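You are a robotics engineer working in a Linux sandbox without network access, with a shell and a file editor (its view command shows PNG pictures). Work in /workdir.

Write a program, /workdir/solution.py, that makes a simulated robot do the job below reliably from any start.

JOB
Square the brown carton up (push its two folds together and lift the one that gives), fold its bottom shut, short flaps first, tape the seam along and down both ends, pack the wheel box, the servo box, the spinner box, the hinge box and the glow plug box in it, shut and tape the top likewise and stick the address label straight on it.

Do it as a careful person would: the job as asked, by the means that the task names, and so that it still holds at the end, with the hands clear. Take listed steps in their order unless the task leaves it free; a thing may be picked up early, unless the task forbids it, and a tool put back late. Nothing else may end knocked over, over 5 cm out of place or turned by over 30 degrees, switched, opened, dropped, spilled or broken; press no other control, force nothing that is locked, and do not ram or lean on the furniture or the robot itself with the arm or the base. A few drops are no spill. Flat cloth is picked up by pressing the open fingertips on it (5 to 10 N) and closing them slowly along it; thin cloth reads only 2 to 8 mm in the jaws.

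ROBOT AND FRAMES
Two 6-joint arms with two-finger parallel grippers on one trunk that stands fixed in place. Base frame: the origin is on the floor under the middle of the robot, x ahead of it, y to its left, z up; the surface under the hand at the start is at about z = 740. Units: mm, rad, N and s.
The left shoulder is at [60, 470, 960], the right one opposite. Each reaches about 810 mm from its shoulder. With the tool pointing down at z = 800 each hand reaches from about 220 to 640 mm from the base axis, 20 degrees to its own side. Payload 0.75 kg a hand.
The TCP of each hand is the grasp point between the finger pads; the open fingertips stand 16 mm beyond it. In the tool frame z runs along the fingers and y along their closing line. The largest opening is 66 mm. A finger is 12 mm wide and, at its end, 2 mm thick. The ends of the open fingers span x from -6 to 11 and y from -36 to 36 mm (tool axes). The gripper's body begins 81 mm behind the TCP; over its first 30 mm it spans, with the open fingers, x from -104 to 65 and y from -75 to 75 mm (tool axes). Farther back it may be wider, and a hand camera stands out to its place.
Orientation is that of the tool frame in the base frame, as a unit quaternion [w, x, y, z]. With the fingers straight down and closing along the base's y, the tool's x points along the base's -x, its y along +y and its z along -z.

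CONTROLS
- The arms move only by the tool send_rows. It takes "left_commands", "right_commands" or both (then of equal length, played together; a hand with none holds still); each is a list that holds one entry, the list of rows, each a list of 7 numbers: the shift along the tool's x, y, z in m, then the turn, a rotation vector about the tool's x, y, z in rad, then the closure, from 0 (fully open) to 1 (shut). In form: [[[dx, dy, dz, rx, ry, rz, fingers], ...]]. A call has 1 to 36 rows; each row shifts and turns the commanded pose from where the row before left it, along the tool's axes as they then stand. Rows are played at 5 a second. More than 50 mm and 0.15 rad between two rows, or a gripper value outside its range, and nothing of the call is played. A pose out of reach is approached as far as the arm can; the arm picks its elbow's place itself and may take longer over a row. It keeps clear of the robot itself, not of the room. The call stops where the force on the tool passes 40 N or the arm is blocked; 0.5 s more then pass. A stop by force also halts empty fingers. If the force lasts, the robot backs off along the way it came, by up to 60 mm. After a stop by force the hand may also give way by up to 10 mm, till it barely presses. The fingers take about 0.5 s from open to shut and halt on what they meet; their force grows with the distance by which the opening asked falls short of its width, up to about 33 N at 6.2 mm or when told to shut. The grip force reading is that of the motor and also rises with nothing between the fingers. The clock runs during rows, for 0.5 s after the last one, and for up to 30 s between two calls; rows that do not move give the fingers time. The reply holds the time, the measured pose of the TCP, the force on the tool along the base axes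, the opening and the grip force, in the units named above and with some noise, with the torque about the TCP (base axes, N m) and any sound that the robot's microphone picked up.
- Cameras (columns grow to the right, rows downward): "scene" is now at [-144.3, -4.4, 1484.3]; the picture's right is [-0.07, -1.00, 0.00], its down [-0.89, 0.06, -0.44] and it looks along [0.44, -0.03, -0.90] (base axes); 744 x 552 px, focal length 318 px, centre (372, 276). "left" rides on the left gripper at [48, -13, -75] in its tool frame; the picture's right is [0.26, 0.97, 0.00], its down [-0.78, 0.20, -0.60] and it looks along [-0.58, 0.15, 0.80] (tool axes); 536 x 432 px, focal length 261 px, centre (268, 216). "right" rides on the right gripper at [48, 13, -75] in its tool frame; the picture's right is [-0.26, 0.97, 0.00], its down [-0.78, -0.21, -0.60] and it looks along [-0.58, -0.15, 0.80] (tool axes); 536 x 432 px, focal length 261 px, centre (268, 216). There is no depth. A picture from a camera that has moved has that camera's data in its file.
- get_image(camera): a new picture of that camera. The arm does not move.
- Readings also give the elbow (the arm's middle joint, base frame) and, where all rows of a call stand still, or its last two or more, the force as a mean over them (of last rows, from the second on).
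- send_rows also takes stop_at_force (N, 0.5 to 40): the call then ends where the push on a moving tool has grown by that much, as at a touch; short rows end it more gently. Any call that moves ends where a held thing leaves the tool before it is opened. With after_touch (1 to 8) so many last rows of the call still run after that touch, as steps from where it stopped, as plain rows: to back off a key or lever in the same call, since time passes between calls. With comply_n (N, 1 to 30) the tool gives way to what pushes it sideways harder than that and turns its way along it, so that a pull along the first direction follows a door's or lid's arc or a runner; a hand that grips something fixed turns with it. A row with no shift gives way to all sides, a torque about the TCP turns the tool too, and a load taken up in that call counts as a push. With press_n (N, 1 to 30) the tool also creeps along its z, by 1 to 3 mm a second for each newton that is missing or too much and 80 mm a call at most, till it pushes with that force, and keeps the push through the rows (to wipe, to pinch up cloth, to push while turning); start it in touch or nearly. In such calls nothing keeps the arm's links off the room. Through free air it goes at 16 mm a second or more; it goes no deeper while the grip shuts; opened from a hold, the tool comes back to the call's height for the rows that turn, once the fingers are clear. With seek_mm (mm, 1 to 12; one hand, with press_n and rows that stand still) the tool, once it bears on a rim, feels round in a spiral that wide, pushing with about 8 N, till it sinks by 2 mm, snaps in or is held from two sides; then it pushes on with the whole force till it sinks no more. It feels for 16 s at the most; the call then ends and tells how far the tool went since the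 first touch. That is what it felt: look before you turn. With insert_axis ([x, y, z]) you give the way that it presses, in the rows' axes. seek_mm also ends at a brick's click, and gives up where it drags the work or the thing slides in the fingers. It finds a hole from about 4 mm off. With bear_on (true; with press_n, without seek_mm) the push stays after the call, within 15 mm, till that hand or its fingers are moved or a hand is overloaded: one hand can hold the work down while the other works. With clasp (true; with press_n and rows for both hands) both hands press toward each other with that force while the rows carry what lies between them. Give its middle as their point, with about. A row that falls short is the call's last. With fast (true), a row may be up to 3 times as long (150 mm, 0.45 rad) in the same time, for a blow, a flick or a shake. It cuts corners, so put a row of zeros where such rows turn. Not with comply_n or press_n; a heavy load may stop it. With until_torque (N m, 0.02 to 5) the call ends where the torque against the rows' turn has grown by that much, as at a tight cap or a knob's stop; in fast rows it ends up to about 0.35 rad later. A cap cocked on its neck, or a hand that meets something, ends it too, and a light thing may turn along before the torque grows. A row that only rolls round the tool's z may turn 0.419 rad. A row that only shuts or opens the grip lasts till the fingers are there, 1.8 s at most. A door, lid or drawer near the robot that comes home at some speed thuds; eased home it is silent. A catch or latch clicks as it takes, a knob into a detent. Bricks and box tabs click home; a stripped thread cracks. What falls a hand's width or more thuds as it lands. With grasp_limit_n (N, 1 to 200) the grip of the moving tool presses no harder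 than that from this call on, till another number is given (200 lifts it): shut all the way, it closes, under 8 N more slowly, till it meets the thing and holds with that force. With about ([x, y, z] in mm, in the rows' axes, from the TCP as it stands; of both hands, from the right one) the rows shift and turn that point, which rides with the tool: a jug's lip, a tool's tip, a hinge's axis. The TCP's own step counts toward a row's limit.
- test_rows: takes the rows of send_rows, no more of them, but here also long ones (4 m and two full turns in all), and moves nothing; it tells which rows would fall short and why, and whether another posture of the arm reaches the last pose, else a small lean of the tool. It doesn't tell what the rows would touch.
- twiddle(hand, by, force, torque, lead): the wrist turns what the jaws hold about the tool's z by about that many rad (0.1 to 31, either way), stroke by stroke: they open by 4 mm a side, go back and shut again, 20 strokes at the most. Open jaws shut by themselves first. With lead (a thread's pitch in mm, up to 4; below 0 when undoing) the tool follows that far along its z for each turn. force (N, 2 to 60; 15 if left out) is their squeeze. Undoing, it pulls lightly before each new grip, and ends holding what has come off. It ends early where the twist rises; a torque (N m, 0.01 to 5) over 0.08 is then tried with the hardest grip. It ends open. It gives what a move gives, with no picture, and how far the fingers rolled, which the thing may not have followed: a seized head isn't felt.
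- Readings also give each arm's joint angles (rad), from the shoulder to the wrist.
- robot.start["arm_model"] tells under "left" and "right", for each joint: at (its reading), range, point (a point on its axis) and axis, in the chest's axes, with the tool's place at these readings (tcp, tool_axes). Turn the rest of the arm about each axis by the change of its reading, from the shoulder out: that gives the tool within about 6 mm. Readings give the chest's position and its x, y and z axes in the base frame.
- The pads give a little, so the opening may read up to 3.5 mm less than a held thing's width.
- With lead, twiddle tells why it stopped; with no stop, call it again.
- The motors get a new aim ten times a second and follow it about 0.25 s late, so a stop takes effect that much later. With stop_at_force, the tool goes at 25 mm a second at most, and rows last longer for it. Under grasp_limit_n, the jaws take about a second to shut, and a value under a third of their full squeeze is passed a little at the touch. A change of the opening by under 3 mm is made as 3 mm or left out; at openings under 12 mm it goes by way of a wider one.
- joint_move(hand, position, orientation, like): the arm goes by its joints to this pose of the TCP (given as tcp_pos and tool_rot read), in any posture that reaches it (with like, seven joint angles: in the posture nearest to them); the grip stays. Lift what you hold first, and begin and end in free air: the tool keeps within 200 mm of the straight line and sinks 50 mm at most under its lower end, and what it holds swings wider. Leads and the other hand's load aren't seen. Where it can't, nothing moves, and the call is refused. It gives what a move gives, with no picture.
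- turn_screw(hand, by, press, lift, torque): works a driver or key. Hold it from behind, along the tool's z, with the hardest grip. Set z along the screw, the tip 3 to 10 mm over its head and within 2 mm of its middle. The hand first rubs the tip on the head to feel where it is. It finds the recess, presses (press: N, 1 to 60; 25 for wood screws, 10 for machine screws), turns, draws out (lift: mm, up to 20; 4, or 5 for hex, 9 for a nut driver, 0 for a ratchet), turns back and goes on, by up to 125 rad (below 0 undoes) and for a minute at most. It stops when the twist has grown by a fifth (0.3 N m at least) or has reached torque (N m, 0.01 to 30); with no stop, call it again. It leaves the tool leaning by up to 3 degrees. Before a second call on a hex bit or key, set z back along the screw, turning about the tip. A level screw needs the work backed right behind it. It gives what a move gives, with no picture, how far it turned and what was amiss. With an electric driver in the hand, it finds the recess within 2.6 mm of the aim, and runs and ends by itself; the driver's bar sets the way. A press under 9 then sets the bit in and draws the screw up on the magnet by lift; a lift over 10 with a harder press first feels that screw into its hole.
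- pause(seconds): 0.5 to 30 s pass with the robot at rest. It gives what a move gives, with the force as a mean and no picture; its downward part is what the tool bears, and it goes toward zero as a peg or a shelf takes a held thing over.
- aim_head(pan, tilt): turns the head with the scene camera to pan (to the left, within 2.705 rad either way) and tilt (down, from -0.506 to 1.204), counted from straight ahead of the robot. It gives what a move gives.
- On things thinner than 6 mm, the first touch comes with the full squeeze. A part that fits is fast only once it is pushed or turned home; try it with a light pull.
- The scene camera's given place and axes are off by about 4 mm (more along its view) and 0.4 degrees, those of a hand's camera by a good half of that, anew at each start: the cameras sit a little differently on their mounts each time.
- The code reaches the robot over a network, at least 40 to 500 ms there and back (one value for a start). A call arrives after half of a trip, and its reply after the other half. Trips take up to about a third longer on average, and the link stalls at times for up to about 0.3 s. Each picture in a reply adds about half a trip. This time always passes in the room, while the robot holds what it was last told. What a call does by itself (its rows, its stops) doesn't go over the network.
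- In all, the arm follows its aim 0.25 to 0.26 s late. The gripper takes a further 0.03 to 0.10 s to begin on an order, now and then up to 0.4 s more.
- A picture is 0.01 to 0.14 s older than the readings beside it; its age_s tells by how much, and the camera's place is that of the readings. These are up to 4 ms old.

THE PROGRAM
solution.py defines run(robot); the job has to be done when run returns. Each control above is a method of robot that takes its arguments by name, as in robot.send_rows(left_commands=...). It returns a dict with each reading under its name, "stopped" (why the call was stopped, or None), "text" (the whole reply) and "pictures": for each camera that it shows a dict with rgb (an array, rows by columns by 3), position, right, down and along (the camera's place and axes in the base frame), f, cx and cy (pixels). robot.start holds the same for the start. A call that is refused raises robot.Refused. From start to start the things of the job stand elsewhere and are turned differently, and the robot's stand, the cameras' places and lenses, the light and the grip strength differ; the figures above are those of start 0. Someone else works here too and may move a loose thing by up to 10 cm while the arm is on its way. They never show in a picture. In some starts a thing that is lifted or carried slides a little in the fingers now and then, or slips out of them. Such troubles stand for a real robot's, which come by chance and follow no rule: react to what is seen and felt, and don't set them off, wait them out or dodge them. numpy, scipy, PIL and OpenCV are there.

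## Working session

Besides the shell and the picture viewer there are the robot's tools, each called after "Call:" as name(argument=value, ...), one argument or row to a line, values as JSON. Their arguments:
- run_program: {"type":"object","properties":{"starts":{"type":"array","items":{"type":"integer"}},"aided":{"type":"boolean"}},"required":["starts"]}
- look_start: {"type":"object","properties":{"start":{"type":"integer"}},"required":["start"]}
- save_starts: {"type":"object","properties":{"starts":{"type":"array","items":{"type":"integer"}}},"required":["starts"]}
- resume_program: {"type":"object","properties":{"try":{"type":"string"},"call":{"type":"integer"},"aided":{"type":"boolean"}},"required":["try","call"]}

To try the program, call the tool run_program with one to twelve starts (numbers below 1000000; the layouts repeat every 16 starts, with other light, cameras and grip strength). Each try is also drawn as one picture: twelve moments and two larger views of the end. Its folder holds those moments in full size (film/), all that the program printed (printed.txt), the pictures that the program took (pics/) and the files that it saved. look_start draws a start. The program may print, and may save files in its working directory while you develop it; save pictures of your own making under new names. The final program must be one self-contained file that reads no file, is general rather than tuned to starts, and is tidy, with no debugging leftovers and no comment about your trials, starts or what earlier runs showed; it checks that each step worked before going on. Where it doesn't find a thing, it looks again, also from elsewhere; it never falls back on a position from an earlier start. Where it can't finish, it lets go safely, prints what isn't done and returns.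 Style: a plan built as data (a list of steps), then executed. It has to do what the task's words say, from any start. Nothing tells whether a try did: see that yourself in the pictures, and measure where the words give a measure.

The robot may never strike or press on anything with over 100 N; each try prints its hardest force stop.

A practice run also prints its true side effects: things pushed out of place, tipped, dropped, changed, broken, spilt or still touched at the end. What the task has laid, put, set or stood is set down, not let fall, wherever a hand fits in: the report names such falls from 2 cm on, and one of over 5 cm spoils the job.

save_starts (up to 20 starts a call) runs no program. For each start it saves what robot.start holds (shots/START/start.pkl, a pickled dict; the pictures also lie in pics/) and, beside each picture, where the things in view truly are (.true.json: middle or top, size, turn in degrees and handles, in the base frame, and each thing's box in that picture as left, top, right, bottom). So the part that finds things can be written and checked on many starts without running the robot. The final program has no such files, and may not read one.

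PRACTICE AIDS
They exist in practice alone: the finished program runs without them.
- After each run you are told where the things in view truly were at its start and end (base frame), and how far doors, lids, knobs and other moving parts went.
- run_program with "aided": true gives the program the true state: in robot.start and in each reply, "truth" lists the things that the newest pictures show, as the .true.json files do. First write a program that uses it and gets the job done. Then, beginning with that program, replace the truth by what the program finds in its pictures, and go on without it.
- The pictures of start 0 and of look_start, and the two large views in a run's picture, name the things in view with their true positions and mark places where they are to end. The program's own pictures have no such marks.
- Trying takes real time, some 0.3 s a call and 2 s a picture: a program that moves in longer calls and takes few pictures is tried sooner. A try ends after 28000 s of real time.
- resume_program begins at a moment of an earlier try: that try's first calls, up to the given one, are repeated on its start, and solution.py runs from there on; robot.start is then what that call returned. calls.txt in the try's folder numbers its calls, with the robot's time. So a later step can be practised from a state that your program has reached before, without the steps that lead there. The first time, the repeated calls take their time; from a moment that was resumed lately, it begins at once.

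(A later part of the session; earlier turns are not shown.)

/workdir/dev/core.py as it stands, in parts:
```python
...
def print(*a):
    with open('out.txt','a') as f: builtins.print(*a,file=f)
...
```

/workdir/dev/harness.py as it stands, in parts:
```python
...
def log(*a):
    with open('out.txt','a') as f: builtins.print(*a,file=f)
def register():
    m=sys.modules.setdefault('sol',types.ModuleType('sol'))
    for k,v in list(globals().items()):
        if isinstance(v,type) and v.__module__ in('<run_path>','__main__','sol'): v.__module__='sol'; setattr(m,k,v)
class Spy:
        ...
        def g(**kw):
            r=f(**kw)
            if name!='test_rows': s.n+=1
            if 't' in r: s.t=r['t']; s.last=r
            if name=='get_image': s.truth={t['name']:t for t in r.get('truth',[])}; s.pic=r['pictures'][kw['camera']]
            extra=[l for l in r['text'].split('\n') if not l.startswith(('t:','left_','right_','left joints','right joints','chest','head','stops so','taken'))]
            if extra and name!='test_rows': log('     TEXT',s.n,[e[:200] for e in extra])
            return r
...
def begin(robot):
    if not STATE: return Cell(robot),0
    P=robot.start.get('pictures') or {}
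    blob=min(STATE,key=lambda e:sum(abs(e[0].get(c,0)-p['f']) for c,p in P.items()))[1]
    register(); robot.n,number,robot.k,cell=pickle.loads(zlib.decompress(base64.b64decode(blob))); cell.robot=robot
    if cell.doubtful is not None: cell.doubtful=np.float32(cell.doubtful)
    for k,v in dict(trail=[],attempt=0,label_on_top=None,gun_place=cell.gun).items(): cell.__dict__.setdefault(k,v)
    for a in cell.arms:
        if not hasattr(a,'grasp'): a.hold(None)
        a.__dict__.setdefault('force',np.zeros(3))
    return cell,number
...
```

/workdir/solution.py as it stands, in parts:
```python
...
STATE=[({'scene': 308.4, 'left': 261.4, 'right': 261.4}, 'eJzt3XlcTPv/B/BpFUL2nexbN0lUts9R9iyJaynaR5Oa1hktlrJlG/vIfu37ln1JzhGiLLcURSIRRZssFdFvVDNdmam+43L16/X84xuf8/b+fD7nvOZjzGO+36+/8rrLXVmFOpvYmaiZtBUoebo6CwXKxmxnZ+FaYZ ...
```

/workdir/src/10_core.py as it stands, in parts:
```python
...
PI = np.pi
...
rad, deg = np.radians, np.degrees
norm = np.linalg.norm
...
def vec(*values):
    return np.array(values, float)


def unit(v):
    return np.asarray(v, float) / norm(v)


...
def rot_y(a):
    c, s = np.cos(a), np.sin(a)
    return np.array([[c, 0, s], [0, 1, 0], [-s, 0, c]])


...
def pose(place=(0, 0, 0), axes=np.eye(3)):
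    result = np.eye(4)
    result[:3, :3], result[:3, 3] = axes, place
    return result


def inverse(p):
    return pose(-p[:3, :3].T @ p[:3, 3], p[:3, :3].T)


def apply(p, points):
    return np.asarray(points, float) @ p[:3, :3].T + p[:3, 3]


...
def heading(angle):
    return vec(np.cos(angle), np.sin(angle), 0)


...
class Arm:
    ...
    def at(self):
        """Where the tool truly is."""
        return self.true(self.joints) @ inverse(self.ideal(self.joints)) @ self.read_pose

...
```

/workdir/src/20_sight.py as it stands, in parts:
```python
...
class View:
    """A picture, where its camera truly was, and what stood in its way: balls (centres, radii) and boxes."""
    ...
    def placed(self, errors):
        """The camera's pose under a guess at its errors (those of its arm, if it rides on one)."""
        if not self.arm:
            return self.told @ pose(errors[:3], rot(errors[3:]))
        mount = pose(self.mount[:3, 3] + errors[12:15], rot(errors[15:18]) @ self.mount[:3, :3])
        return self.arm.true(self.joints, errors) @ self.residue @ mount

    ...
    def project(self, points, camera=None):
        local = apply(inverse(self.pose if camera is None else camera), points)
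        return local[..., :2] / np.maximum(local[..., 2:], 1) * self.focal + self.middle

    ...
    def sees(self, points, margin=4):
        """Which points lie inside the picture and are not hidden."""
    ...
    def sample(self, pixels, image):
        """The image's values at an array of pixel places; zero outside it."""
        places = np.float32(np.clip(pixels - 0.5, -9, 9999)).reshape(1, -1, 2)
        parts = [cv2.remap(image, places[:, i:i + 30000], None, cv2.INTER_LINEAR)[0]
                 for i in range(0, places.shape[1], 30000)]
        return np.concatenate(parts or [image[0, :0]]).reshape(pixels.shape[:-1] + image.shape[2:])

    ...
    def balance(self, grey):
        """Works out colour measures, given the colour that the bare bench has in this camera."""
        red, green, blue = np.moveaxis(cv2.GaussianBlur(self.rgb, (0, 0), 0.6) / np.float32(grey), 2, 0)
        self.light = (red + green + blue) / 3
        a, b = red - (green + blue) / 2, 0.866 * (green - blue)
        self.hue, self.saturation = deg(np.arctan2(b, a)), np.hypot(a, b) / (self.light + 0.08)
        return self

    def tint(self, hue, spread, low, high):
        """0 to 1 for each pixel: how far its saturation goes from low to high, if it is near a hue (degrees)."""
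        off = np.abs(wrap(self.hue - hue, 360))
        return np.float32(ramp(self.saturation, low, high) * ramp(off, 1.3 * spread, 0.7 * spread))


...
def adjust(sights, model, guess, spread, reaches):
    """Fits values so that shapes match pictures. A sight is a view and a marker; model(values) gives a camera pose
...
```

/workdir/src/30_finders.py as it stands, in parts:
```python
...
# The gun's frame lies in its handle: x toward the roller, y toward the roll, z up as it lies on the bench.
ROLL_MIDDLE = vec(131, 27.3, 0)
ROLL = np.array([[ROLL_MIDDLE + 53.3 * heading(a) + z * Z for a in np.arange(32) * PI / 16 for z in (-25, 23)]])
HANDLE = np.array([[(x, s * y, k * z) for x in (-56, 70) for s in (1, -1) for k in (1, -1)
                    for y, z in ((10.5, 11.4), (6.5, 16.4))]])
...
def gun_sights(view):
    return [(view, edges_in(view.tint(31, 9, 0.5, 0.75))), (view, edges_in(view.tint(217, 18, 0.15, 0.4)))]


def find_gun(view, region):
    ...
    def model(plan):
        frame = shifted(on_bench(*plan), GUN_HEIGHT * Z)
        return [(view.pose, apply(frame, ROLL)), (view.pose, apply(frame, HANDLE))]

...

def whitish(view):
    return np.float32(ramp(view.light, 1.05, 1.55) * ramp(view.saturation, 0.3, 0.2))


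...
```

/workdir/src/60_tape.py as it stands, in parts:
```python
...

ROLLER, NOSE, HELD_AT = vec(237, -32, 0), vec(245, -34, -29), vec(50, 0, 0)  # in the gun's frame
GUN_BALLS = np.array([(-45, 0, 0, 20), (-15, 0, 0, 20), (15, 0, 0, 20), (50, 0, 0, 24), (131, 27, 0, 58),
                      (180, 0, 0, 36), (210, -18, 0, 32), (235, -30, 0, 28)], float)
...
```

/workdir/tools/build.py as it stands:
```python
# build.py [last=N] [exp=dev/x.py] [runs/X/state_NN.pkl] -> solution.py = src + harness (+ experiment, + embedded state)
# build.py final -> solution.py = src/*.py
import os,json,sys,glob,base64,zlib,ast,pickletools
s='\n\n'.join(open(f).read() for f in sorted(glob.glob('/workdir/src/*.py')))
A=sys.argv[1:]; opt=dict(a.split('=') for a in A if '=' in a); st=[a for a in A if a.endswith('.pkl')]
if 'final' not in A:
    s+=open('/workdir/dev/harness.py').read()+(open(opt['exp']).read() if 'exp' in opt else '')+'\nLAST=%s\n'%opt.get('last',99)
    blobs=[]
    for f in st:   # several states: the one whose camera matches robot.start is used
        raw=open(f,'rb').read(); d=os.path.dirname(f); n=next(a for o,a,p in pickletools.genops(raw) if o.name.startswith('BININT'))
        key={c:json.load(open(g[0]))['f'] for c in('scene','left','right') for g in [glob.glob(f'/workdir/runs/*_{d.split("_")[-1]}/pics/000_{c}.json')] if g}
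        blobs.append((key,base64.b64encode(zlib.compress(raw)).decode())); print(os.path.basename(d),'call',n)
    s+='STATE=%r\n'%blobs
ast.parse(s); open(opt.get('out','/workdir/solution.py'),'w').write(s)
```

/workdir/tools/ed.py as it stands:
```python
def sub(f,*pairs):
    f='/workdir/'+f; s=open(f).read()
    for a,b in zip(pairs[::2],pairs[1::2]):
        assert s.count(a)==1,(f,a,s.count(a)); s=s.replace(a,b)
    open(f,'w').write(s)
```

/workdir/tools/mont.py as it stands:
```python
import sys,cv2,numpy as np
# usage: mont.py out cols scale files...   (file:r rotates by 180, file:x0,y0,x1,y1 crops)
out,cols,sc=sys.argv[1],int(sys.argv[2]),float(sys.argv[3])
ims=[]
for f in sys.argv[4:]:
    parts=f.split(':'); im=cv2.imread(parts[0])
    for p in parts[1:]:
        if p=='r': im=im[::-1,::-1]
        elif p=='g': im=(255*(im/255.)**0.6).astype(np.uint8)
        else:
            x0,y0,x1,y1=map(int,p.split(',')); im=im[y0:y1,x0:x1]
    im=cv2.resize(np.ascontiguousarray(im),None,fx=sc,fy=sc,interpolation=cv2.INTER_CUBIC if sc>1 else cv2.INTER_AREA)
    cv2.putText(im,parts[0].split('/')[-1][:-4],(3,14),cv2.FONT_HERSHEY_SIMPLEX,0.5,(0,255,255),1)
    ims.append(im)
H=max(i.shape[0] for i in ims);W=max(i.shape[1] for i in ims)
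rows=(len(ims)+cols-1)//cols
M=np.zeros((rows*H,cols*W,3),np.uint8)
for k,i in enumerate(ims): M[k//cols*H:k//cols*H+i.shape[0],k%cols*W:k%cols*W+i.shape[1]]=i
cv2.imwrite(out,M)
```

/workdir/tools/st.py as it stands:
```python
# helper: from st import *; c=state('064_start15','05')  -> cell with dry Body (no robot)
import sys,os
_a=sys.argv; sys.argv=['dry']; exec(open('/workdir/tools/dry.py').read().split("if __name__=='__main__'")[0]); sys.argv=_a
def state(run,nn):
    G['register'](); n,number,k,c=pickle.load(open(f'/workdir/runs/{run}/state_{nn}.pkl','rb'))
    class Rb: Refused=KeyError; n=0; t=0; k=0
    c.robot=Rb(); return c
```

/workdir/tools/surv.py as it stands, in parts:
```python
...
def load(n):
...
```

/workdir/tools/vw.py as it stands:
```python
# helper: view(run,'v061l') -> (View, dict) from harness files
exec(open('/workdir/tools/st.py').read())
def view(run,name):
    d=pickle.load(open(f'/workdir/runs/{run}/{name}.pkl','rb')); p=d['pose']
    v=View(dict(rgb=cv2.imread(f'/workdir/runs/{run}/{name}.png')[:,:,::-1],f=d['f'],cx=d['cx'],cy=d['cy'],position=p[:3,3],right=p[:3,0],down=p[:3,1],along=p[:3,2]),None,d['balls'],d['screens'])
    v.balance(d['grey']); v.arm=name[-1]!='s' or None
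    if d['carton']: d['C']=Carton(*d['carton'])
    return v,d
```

```bash
cd /workdir; ls runs/072_start19/*.png runs/073_start27/*.png; cat > /tmp/t.py <<'EOF'
exec(open('/workdir/tools/vw.py').read())
def true_gun(g,F):
    h,c=vec(*g['handles'][0]),vec(*g['centre']); d=unit(c-h); Yc=F[:3,1]; z=unit(Yc-d*(d@Yc)); y=np.cross(z,d); a=np.arctan2(18.5,95.5)
    gx,gy=np.cos(a)*d-np.sin(a)*y,np.sin(a)*d+np.cos(a)*y
    return pose((c-95.5*gx-18.5*gy+h)/2,np.column_stack([gx,gy,z]))
def draw(v,shapes,S,col=(0,255,0),im=None):
    if im is None: im=cv2.resize(v.rgb.astype('u1')[:,:,::-1],None,fx=S,fy=S,interpolation=cv2.INTER_CUBIC)
    for sh in shapes:
        for p in v.project(sh): cv2.polylines(im,[cv2.convexHull(np.int32(p*S))],True,col,1)
    return im
tiles=[]
for run,names in(('072_start19',['v035s','v036r','v037l']),('073_start27',['v042s','v043r'])):
    v,d=view(run,names[0]); G=true_gun(d['truth']['blue tape gun'],d['C'].frame); R=d['at'][1]@inverse(d['grasp'][1])
    RL=np.array([[ROLLER+11*heading(a)+z*Z for a in np.arange(16)*PI/8 for z in(-25,23)]])
    for n in names:
        v,d=view(run,n)
        S=4 if n[-1]=='s' else 1
        im=draw(v,[apply(G,ROLL),apply(G,HANDLE),apply(G,RL)],S); im=draw(v,[apply(R,HANDLE)],S,(0,0,255),im)
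        if S==4:
            c=np.int32(v.project(apply(G,(130,0,0)))*S); im=im[max(0,c[1]-250):,c[0]-268:c[0]+268][:432]
        tiles.append(im)
tiles.append(0*tiles[0]); cv2.imwrite('/workdir/v/a.png',np.vstack([np.hstack(tiles[:3]),np.hstack(tiles[3:])]))
EOF
python3 /tmp/t.py
```

```text
runs/072_start19/film.png
runs/072_start19/v035s.png
runs/072_start19/v036r.png
runs/072_start19/v037l.png
runs/072_start19/v038s.png
runs/073_start27/film.png
runs/073_start27/v035s.png
runs/073_start27/v036r.pngTraceback (most recent call last):
  File "/tmp/t.py", line 13, in <module>
    v,d=view(run,names[0]); G=true_gun(d['truth']['blue tape gun'],d['C'].frame); R=d['at'][1]@inverse(d['grasp'][1])
        ~~~~^^^^^^^^^^^^^^
  File "<string>", line 4, in view
FileNotFoundError: [Errno 2] No such file or directory: '/workdir/runs/073_start27/v042s.pkl'
```

```bash
cd /workdir && python3 - <<'EOF'
exec(open('tools/ed.py').read())
sub('dev/harness.py','''    P=robot.start.get('pictures') or {}
    blob=min(STATE,key=lambda e:sum(abs(e[0].get(c,0)-p['f']) for c,p in P.items()))[1]
    register(); robot.n,number,robot.k,cell=pickle.loads(zlib.decompress(base64.b64decode(blob))); cell.robot=robot
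''','''    register(); S=robot.start; states=[pickle.loads(zlib.decompress(base64.b64decode(e[1]))) for e in STATE]
    def off(i):
        if 'right_tcp_pos' in S: return sum(norm(a.read_pose[:3,3]-S[a.side+'_tcp_pos']) for a in states[i][3].arms)
        return sum(abs(STATE[i][0].get(c,0)-p['f']) for c,p in (S.get('pictures') or {}).items())
    robot.n,number,robot.k,cell=states[min(range(len(states)),key=off)]; cell.robot=robot
''')
EOF
ls runs/073_start27/pics | tail -5; cat runs/073_start27/out.txt | cut -c1-200 | tail -5
cat > tools/gunv.py <<'EOF'
exec(open('/workdir/tools/vw.py').read())
import json,glob
def true_gun(g,F):
    h,c=vec(*g['handles'][0]),vec(*g['centre']); d=unit(c-h); Yc=F[:3,1]; z=unit(Yc-d*(d@Yc)); y=np.cross(z,d); a=np.arctan2(18.5,95.5)
    gx,gy=np.cos(a)*d-np.sin(a)*y,np.sin(a)*d+np.cos(a)*y
    return pose((c-95.5*gx-18.5*gy+h)/2,np.column_stack([gx,gy,z]))
def draw(v,shapes,S,col=(0,255,0),im=None):
    if im is None: im=cv2.resize(v.rgb.astype('u1')[:,:,::-1],None,fx=S,fy=S,interpolation=cv2.INTER_CUBIC)
    for sh in shapes:
        for p in v.project(sh): cv2.polylines(im,[cv2.convexHull(np.int32(p*S))],True,col,1)
    return im
def raw(path,c,arm):
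    j=json.load(open(path+'.json')); j['rgb']=cv2.imread(path+'.png')[:,:,::-1]
    v=View(j,arm)
    if not arm: v.pose=v.placed(c.head_errors)
    return v.balance(c.greys[arm.side if arm else 'scene'])
EOF
cat runs/073_start27/pics/*right.json | tail -c 600
```

```text
156_scene.json
156_scene.png
157_right.json
157_right.png
         ~~~~~^^^^^^^^^^^^^^^^^^^^
  File "solution.py", line 413, in play
    raise (Slip if 'left the tool' in stop else Mishap)(f'a move was cut short: {stop}')
sol.Mishap: a move was cut short: left hand out of reach, approached as far as the arm can

{"position": [450.4, -278.1, 1138.9], "right": [-0.6392, 0.7383, 0.2153], "down": [0.0724, -0.2209, 0.9726], "along": [0.7656, 0.6372, 0.0877], "f": 261.4, "cx": 268.0, "cy": 216.0, "age_s": 0.027}
```

```bash
cd /workdir && cat > /tmp/t.py <<'EOF'
exec(open('/workdir/tools/gunv.py').read())
tiles=[]
for run,src,names in(('072_start19','070_start19',['v035s','v036r','v037l']),('073_start27','070_start27',['v035s','v036r'])):
    c=state(src,'08'); d=pickle.load(open(f'/workdir/runs/{run}/v035s.pkl','rb')); G=true_gun(d['truth']['blue tape gun'],c.carton.frame); R=c.right.at@inverse(c.right.grasp)
    RL=np.array([[ROLLER+11*heading(a)+z*Z for a in np.arange(16)*PI/8 for z in(-25,23)]])
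    vs=[raw(sorted(glob.glob(f'/workdir/runs/{run}/pics/*scene.png'))[-1][:-4],c,None),raw(sorted(glob.glob(f'/workdir/runs/{run}/pics/*right.png'))[-1][:-4],c,c.right)]+[view(run,n)[0] for n in names[2:]]
    for v,S in zip(vs,(4,1,1)):
        im=draw(v,[apply(G,ROLL),apply(G,HANDLE),apply(G,RL)],S); im=draw(v,[apply(R,HANDLE)],S,(0,0,255),im)
        if S==4:
            k=np.int32(v.project(apply(G,(130,0,0)))*S); im=im[max(0,k[1]-250):,k[0]-268:k[0]+268][:432]
        tiles.append(im)
tiles.append(0*tiles[0]); cv2.imwrite('/workdir/v/a.png',np.vstack([np.hstack(tiles[:3]),np.hstack(tiles[3:])]))
EOF
python3 /tmp/t.py
```

```text
Traceback (most recent call last):
  File "/tmp/t.py", line 4, in <module>
    c=state(src,'08'); d=pickle.load(open(f'/workdir/runs/{run}/v035s.pkl','rb')); G=true_gun(d['truth']['blue tape gun'],c.carton.frame); R=c.right.at@inverse(c.right.grasp)
  File "<string>", line 5, in state
IndexError: only integers, slices (`:`), ellipsis (`...`), numpy.newaxis (`None`) and integer or boolean arrays are valid indices
```

```bash
cd /workdir && sed -i 's/\bG\b/GT/g' /tmp/t.py && python3 /tmp/t.py
```

```text
(no output)
```

View /workdir/v/a.png

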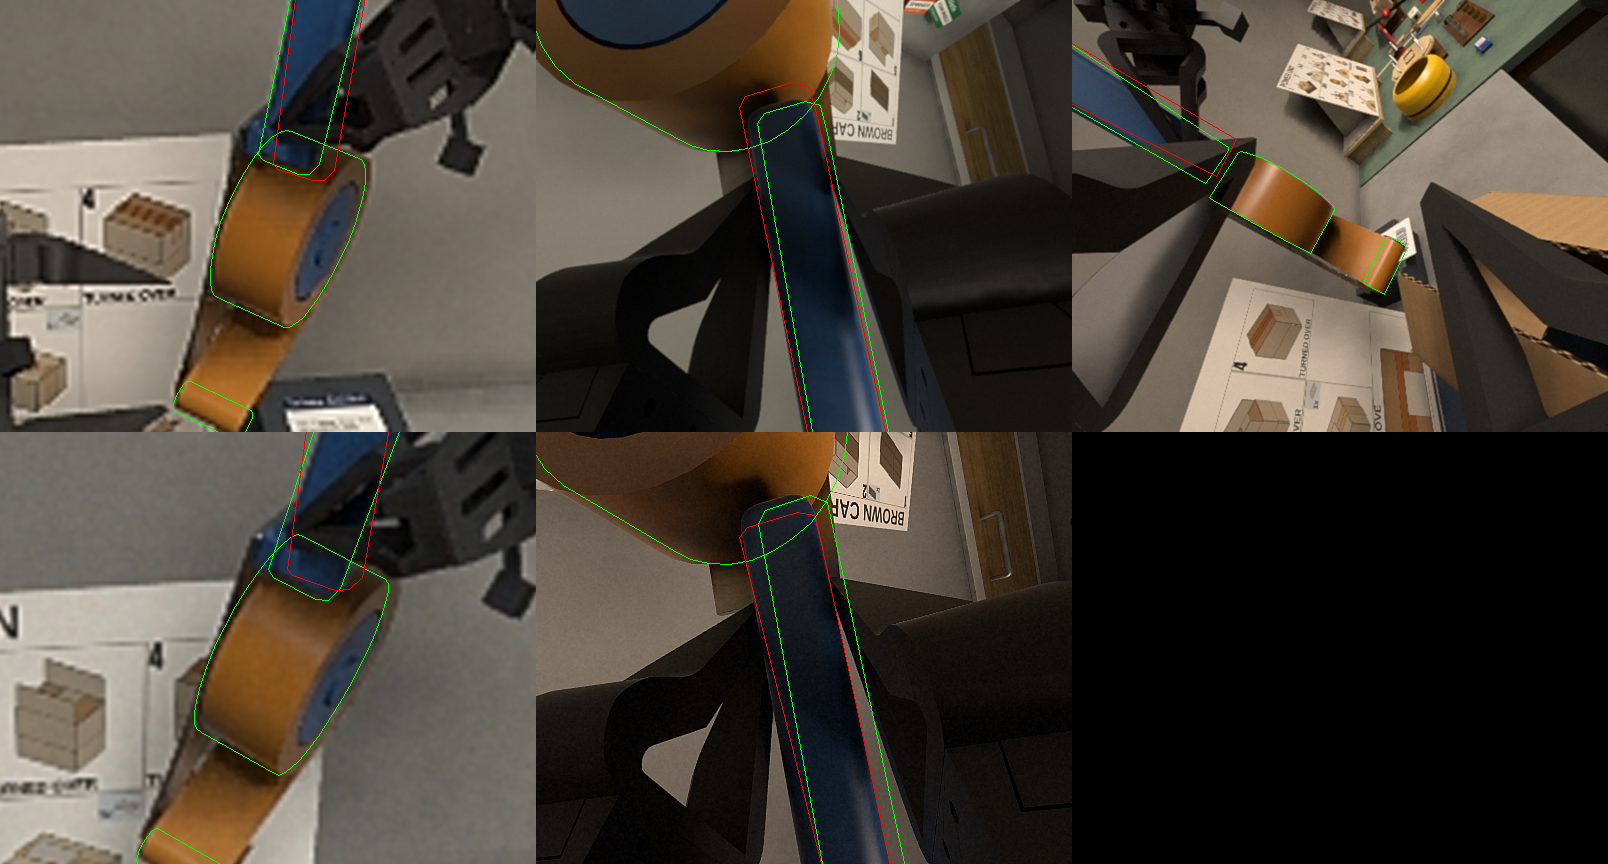

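```bash
cd /workdir && python3 - <<'EOF'
exec(open('tools/ed.py').read())
sub('src/30_finders.py',
'''ROLL_MIDDLE = vec(131, 27.3, 0)
ROLL = np.array([[ROLL_MIDDLE + 53.3 * heading(a) + z * Z for a in np.arange(32) * PI / 16 for z in (-25, 23)]])
''','''ROLL_MIDDLE, ROLLER, NOSE, HELD_AT = vec(131, 27.3, 0), vec(237, -32, 0), vec(245, -34, -29), vec(50, 0, 0)
RIM = np.array([heading(a) for a in np.arange(32) * PI / 16])
TAPE = np.array([np.vstack([rim - 25 * Z, rim + 23 * Z])  # on the roll, and from there round the roller
                 for rim in (ROLL_MIDDLE + 53.3 * RIM, np.vstack([ROLLER + 11 * RIM[1:], (178, 53, 0)]))])
''',
'''        return [(view.pose, apply(frame, ROLL)), (view.pose, apply(frame, HANDLE))]''',
'''        return [(view.pose, apply(frame, TAPE[:1])), (view.pose, apply(frame, HANDLE))]''',
'''def whitish(view):''','''def find_held_gun(view, frame):
    """The frame of the tape gun in the hand, given where it would be had it not slid or twisted, or None."""
    def placed(values):
        return frame @ pose(HELD_AT + values[:3], rot_y(values[3])) @ pose(-HELD_AT)

    def model(values):
        return [(view.pose, apply(placed(values), part)) for part in (TAPE, HANDLE)]

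    fits = (adjust(gun_sights(view), model, vec(0, 0, 0, twist), vec(1.5, 3, 8, 0.1), (8, 4, 3))
            for twist in rad([0, -9, 9, -18, 18]))
    values, counts = max(fits, key=lambda found: found[1][:, 0].sum())
    return placed(values) if counts[0, 0] > max(0.5 * counts[0, 1], 40) else None


def whitish(view):''')
sub('src/60_tape.py','''ROLLER, NOSE, HELD_AT = vec(237, -32, 0), vec(245, -34, -29), vec(50, 0, 0)  # in the gun's frame
''','')
EOF
grep -n "ROLL\b" src/*.py tools/dry.py | head
cat > /tmp/t.py <<'EOF'
exec(open('/workdir/tools/gunv.py').read())
import time
np.set_printoptions(precision=1,suppress=True); tiles=[]
for run in sorted(glob.glob('/workdir/runs/070*')+glob.glob('/workdir/runs/064*')):
    seen=set()
    for f in sorted(glob.glob(run+'/v*s.pkl')):
        d=pickle.load(open(f,'rb'))
        if d['step'].startswith('tape the') and d['step'] not in seen and 'blue tape gun' in d['truth']:
            seen.add(d['step']); v,d=view(run[14:],f[-9:-4]); F=d['C'].frame; GT=true_gun(d['truth']['blue tape gun'],F); R=d['at'][1]@inverse(d['grasp'][1])
            loc=lambda P,p: apply(inverse(F)@P,p)
            t=time.time(); b=v.balls; keep=norm(b[0]-apply(R,(120,0,0)),axis=1)>0; n=len(GUN_BALLS); v.balls=(b[0][:-n],b[1][:-n])
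            E=find_held_gun(v,R)
            print(f[14:-4],'before',loc(R,ROLLER)-loc(GT,ROLLER),'after',None if E is None else (loc(E,ROLLER)-loc(GT,ROLLER),loc(E,HELD_AT)-loc(GT,HELD_AT)),'%.1fs'%(time.time()-t))
            if E is not None:
                im=draw(v,[apply(E,TAPE),apply(E,HANDLE)],3); k=np.int32(v.project(apply(GT,(110,0,0)))*3); im=cv2.copyMakeBorder(im,300,0,0,0,0)[k[1]+100:k[1]+500,k[0]-110:k[0]+110]; tiles.append(im)
tiles+=[0*tiles[0]]*(14-len(tiles)); cv2.imwrite('/workdir/v/a.png',np.vstack([np.hstack(tiles[:7]),np.hstack(tiles[7:14])]))
EOF
python3 /tmp/t.py
```

```text
064_start1/v039s before [-0.3 -4.1 -0.3] after (array([-2.8, -3.3,  0.8]), array([-3.6, -2.1,  0.7])) 0.1s
064_start1/v091s before [-2.6 -5.8 -2.2] after (array([-5.5, -3.5, -0.7]), array([-4.2, -3. , -0.5])) 0.1s
064_start9/v038s before [ 1.6 -0.9 -2.3] after (array([-1.6, -0.9, -0.4]), array([-0.5, -1.3, -0.2])) 0.1s
064_start9/v078s before [ 3.   3.7 -0.4] after (array([ 0.6, -1.9,  0.3]), array([ 0.1, -1.3,  0.2])) 0.1s
070_start19/v035s before [-3.4 21.  -3.2] after (array([-6.5, -2.8, -1.8]), array([-4.7, -1. , -1.5])) 0.1s
070_start20/v038s before [-0.5 -2.7 -1.2] after (array([-1.8, -5. , -0.4]), array([-1.2, -4. , -0.2])) 0.1s
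070_start21/v035s before [-3.9  5.6 -1.2] after (array([-4.1,  1.8, -1. ]), array([-2.2,  1.5, -0.6])) 0.1s
070_start21/v067s before [-2.8 12.5  1. ] after (array([-2.1,  1.1, -0.1]), array([-1.3,  1.7,  0.1])) 0.1s
070_start22/v037s before [-9.9 -0.9 -1.4] after None 0.1s
070_start23/v033s before [-2.   6.3 -2.3] after (array([-3.9,  4. , -0.9]), array([-4.3,  2.3, -1. ])) 0.1s
070_start26/v037s before [-8.2 18.2  0.7] after (array([-7.5,  6.6,  0.4]), array([-5.1,  5.3,  0.8])) 0.1s
070_start27/v042s before [-6.1 38.9  0.1] after (array([-5.2, -0.2,  1.5]), array([-3.4,  2. ,  1.4])) 0.1s
070_start28/v035s before [ 3.6 17.2  1.8] after (array([ 2.9, -3.4,  1. ]), array([ 4.2, -1.9,  1.2])) 0.1s
070_start30/v036s before [-0.5  9.5 -1.7] after (array([-2.9, -3.7, -0.1]), array([-1.4, -3.3,  0.2])) 0.1s
```

View /workdir/v/a.png

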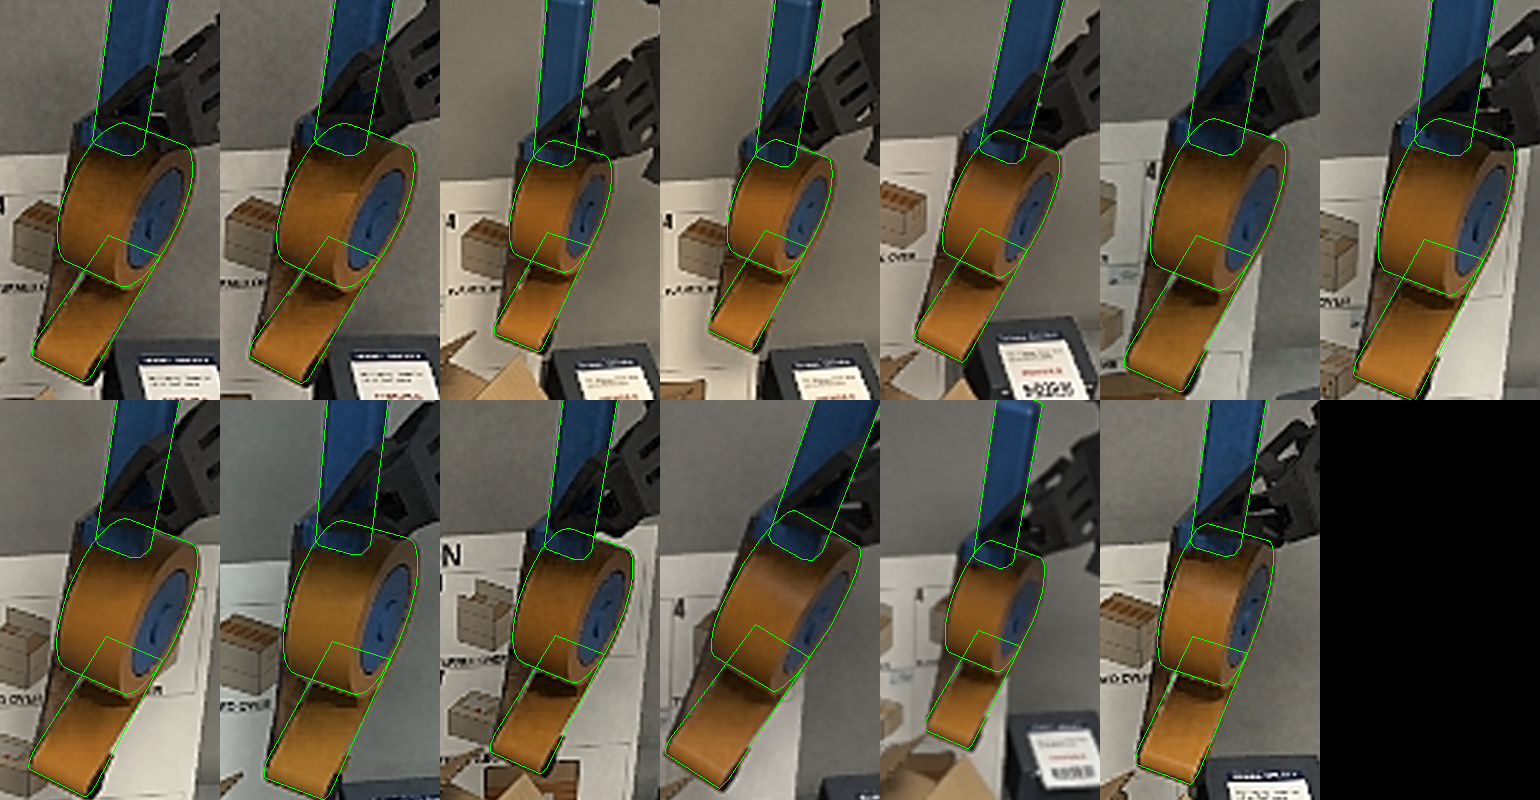

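```bash
cd /workdir && cat > /tmp/t.py <<'EOF'
exec(open('/workdir/tools/gunv.py').read())
np.set_printoptions(precision=1,suppress=True)
for run,n in(('070_start22','v037s'),('070_start27','v042s'),('070_start19','v035s')):
    v,d=view(run,n); F=d['C'].frame; GT=true_gun(d['truth']['blue tape gun'],F); R=d['at'][1]@inverse(d['grasp'][1]); v.balls=[b[:-8] for b in v.balls]
    loc=lambda P,p: apply(inverse(F)@P,p)
    def placed(values): return R @ pose(HELD_AT + values[:3], rot_y(values[3])) @ pose(-HELD_AT)
    def model(values): return [(v.pose, apply(placed(values), part)) for part in (TAPE, HANDLE)]
    for tw in (0,-9,9,-18,18):
        val,c=adjust(gun_sights(v), model, vec(0, 0, 0, rad(tw)), vec(1.5, 3, 8, 0.1), (8, 4, 3)); print(run,tw,val[:3],deg(val[3]).round(1),c.tolist(),loc(placed(val),ROLLER)-loc(GT,ROLLER))
    if '22' in run:
        im=draw(v,[apply(GT,TAPE),apply(GT,HANDLE)],3); k=np.int32(v.project(apply(GT,(110,0,0)))); S=np.s_[max(0,k[1]-70):k[1]+70,k[0]-50:k[0]+50]
        up=lambda a: cv2.resize(a,None,fx=4,fy=4,interpolation=cv2.INTER_NEAREST)
        g=lambda a: cv2.cvtColor(np.uint8(np.clip(a,0,1)*255),cv2.COLOR_GRAY2BGR)
        cv2.imwrite('/workdir/v/a.png',np.hstack([up(v.rgb.astype('u1')[:,:,::-1][S]),up(g(v.tint(31,9,.5,.75)[S])),up(g(v.saturation[S])),up(g((v.hue[S]-15)/30))]))
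        p=v.project(apply(GT,[(131,-26,0),(200,20,0),(237,-43,0)])); print(v.sample(p,v.hue),v.sample(p,v.saturation),d['grey'])
EOF
python3 /tmp/t.py
```

```text
070_start22 0 [-0.   0.3 -3.5] -2.0 [[66, 134], [72, 81]] [-10.2   2.1  -1.3]
070_start22 -9 [-0.   0.3 -3.5] -2.0 [[66, 135], [72, 81]] [-10.2   2.2  -1.3]
070_start22 9 [  0.    0.  -11.2] 4.4 [[10, 130], [59, 85]] [ -9.5 -26.3  -1.3]
070_start22 -18 [-0.3 -0.6 -0.3] -4.4 [[13, 142], [67, 80]] [-9.5 13.3 -0.4]
070_start22 18 [ -0.1  -0.5 -10. ] 11.3 [[20, 128], [23, 75]] [ -8.7 -47.7   1.6]
[31.6 31.  25.6] [1.  1.  0.3] [128.3 126.8 119.5]
070_start27 0 [ 1.6 -1.2 -2.1] 11.4 [[78, 139], [77, 85]] [-5.2 -0.2  1.5]
070_start27 -9 [ 1.4 -2.   1. ] 8.7 [[19, 142], [69, 87]] [-4.2 11.5  0.3]
070_start27 9 [ 1.6 -1.2 -2.1] 11.4 [[78, 139], [77, 85]] [-5.1 -0.3  1.5]
070_start27 -18 [ 0.5 -0.7  6.3] -14.9 [[0, 134], [13, 102]] [-5.2 93.   6.9]
070_start27 18 [ 1.6 -1.1 -2.2] 11.5 [[73, 139], [77, 85]] [-5.2 -0.7  1.5]
070_start19 0 [-1.5  3.  -8.7] 4.7 [[76, 119], [61, 70]] [-6.5 -3.  -1.7]
070_start19 -9 [-1.5  3.  -8.6] 4.6 [[80, 120], [61, 69]] [-6.5 -2.8 -1.8]
070_start19 9 [-1.5  3.  -8.7] 4.7 [[76, 119], [61, 70]] [-6.4 -3.1 -1.7]
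070_start19 -18 [ 0.  -0.1 10.8] -14.1 [[4, 133], [13, 77]] [-3.2 77.   3.8]
070_start19 18 [ -1.4   2.8 -13.1] 8.6 [[16, 119], [58, 69]] [ -6.3 -20.3  -0.8]
```

```bash
cd /workdir && for s in 23 21; do L=1 W=120 tools/brief 70 $s 10 10 | grep -E "tape|look v...r"; done; L=1 W=120 tools/brief 70 21 24 27 | grep -E "tape|look v...r|held|on "
```

```text
== 10 make sure of the bottom tapes hidden end (call 113, 255s, cpu 17)
 look v037r 115 
 tape [121 122 117]
 CHECK FAILED make sure of the bottom tapes hidden end
 look v039r 119 
 look v041r 158 
 tape [128 121 115]
 CHECK FAILED make sure of the bottom tapes hidden end
 look v043r 162 
 look v045r 201 
 tape [123 118 117]
 CHECK FAILED make sure of the bottom tapes hidden end
GAVE UP make sure of the bottom tapes hidden end it has not worked
== 10 make sure of the bottom tapes hidden end (call 135, 324s, cpu 16)
 look v039r 137 
 tape [145 141 164]
== 24 make sure of the top tapes hidden end (call 277, 676s, cpu 26)
 look v071r 279 
 tape [142 143 150]
 carton upright [381 -82] az 137 corner 91 [82 92 95 92] sup 0.96
 held 2.1093573395614627 -3.821888606920893 0.6491193403347303 1.0
== 26 stick it on (call 291, 706s, cpu 27)
 carton upright [385 -86] az 137 corner 91 [84 92 97 92] sup 0.97
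 on -1.4153541116173622 34.93865499335712 -0.550125886497095 1.0
 look v080r 310 
```

```bash
cd /workdir && python3 tools/mont.py v/a.png 3 1 runs/070_start23/v037r.png runs/070_start21/v039r.png runs/070_start21/v071r.png runs/070_start23/v045r.png runs/070_start21/v079l.png:r runs/070_start23/v036s.png:250,120,786,552
```

```text
(no output)
```

View /workdir/v/a.png

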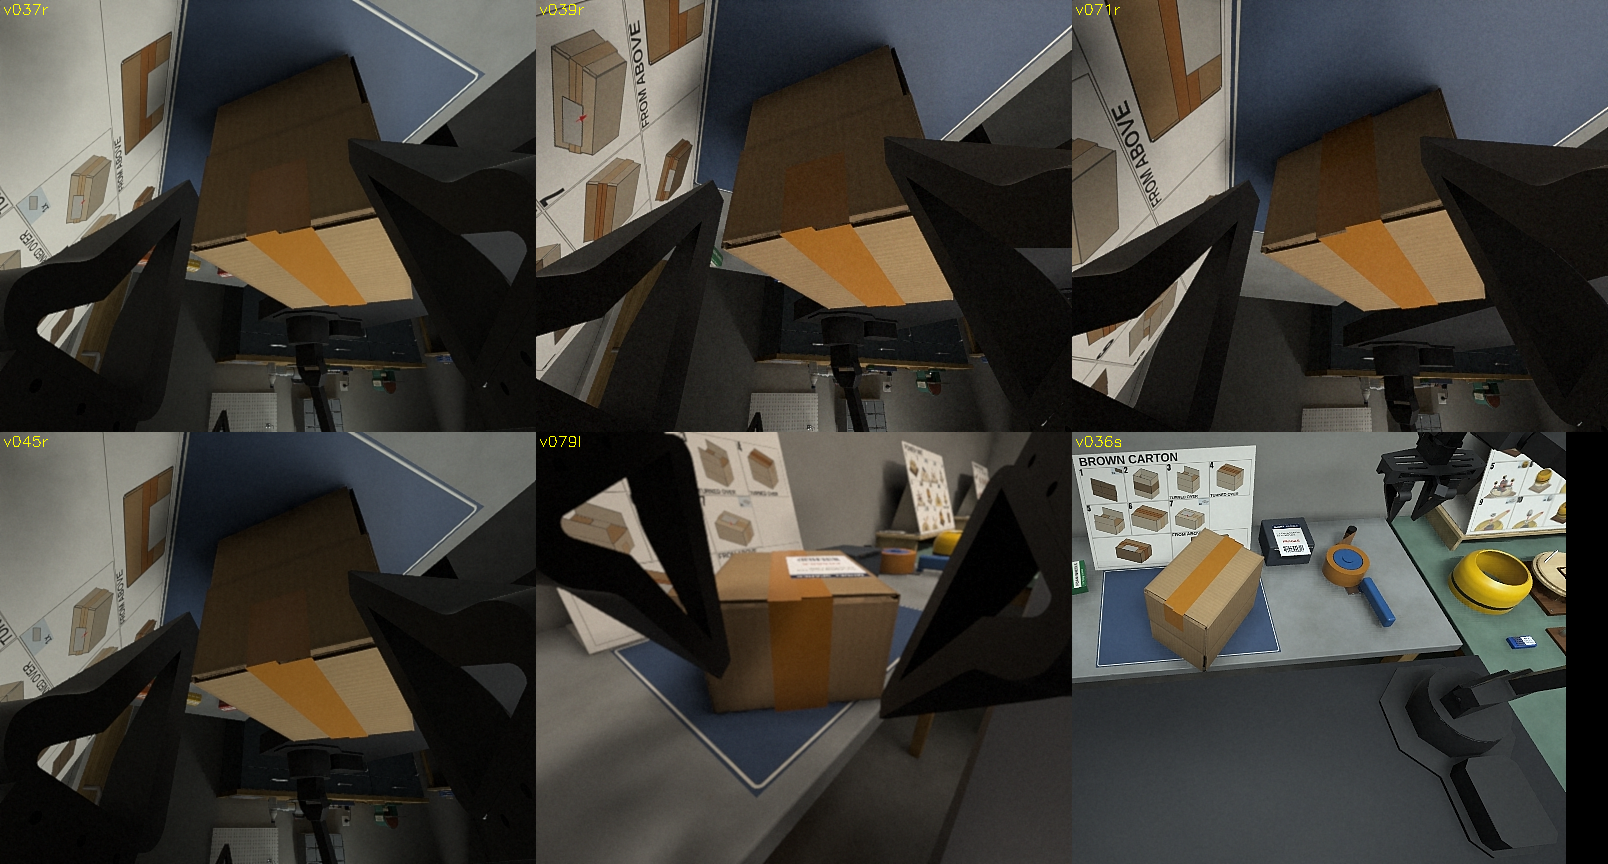

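```bash
cd /workdir && cat > /tmp/t.py <<'EOF'
exec(open('/workdir/tools/gunv.py').read())
np.set_printoptions(precision=2,suppress=True,linewidth=200)
def meas(v,C,spots):
    spots=np.array(spots,float); L=np.log(cv2.blur(v.rgb,(5,5))+1)
    out=[]
    for im in (v.saturation,L[...,0]-L[...,1],L[...,0]-L[...,2]):
        on,be=(np.mean([v.at(apply(C.frame,spots+y*Y),np.float32(im)) for y in o],0) for o in((-12,-6,0,6,12),(-52,-46,-40,40,46,52)))
        out.append(on/be)
    return out,v.sees(apply(C.frame,spots))
for run,n in(('070_start23','v037r'),('070_start23','v045r'),('070_start21','v039r'),('070_start21','v071r'),('069_start1','v070r'),('064_start1','v104r')):
    try: v,d=view(run,n)
    except Exception as e: print(run,e); continue
    o,s=meas(v,d['C'],[(-113.5,0,51-k) for k in(9,18,27,36,70,85)]); print(run,n,*o, v.at(apply(d['C'].frame,[(-113.5,0,30),(-113.5,45,30)]),v.rgb).round().tolist())
for run in('070_start19','070_start28','070_start30','070_start22','070_start23','070_start21'):
    fs=[f for f in sorted(glob.glob(f'/workdir/runs/{run}/v*s.pkl')) if pickle.load(open(f,'rb'))['step']=='tape the bottom']; v,d=view(run,fs[2][-9:-4])
    o,s=meas(v,d['C'],[(113.5,0,51-k) for k in(9,18,27)]+[(x,0,54.5) for x in(-76,-38,0,38,76)]); print(run,fs[2][-9:-4],*[x*s for x in o])
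EOF
python3 /tmp/t.py
```

```text
070_start23 v037r [1.25 1.18 1.19 1.13 1.   0.96] [1.55 1.45 1.39 1.37 0.98 0.98] [1.2  1.15 1.13 1.11 0.98 1.  ] [[66.0, 49.0, 30.0], [56.0, 45.0, 27.0]]
070_start23 v045r [1.22 1.17 1.16 1.15 1.01 1.01] [1.46 1.43 1.45 1.39 0.98 1.  ] [1.17 1.13 1.13 1.1  1.01 0.99] [[54.0, 36.0, 21.0], [44.0, 34.0, 18.0]]
070_start21 v039r [1.4  1.49 1.51 1.6  1.02 1.  ] [1.48 1.49 1.57 1.65 1.01 1.  ] [1.41 1.47 1.55 1.68 1.02 1.01] [[65.0, 40.0, 19.0], [59.0, 44.0, 28.0]]
070_start21 v071r [1.51 1.47 1.47 1.58 2.02 2.17] [1.64 1.57 1.56 1.66 1.88 2.04] [1.49 1.46 1.45 1.56 2.33 2.42] [[63.0, 42.0, 22.0], [51.0, 38.0, 24.0]]
069_start1 v070r [1.25 1.27 1.29 1.33 1.02 1.01] [1.37 1.37 1.39 1.43 1.02 1.01] [1.21 1.24 1.25 1.28 1.01 1.01] [[78.0, 52.0, 31.0], [65.0, 49.0, 30.0]]
064_start1 v104r [1.45 1.38 1.42 1.47 1.83 1.8 ] [1.5  1.44 1.5  1.55 1.75 1.74] [1.42 1.35 1.38 1.46 1.93 1.97] [[65.0, 42.0, 23.0], [56.0, 42.0, 27.0]]
070_start19 v037s [1.73 1.14 1.07 0.88 1.   0.94 0.89 0.93] [1.38 1.11 1.05 0.88 0.89 0.8  0.87 0.87] [1.52 1.18 1.08 0.87 0.89 0.82 0.89 0.86]
070_start28 v037s [1.08 1.11 1.13 0.89 0.89 0.9  0.95 0.91] [1.05 1.04 1.03 0.88 0.79 0.67 0.86 0.85] [1.05 1.04 1.03 0.83 0.8  0.73 0.85 0.83]
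070_start30 v038s [0.97 1.06 1.09 0.9  1.04 0.99 1.04 0.96] [1.09 1.2  1.22 0.85 0.93 0.87 0.89 0.89] [1.11 1.18 1.21 0.83 0.94 0.86 0.91 0.85]
070_start22 v039s [1.04 1.   1.01 1.03 1.04 1.1  0.82 1.08] [0.98 1.01 1.01 1.05 1.04 1.23 1.01 1.04] [1.01 1.02 1.01 1.03 1.04 1.16 0.91 1.04]
070_start23 v035s [2.31 2.05 2.06 2.41 2.37 2.39 2.42 2.43] [2.38 2.37 2.31 2.68 2.61 2.62 2.62 2.63] [2.54 2.46 2.36 3.01 2.95 2.98 3.03 3.03]
070_start21 v037s [2.3  2.02 1.97 2.4  2.39 2.4  2.39 2.43] [1.92 1.95 1.9  2.18 2.16 2.14 2.17 2.16] [2.19 2.14 2.03 2.61 2.6  2.59 2.59 2.62]
```

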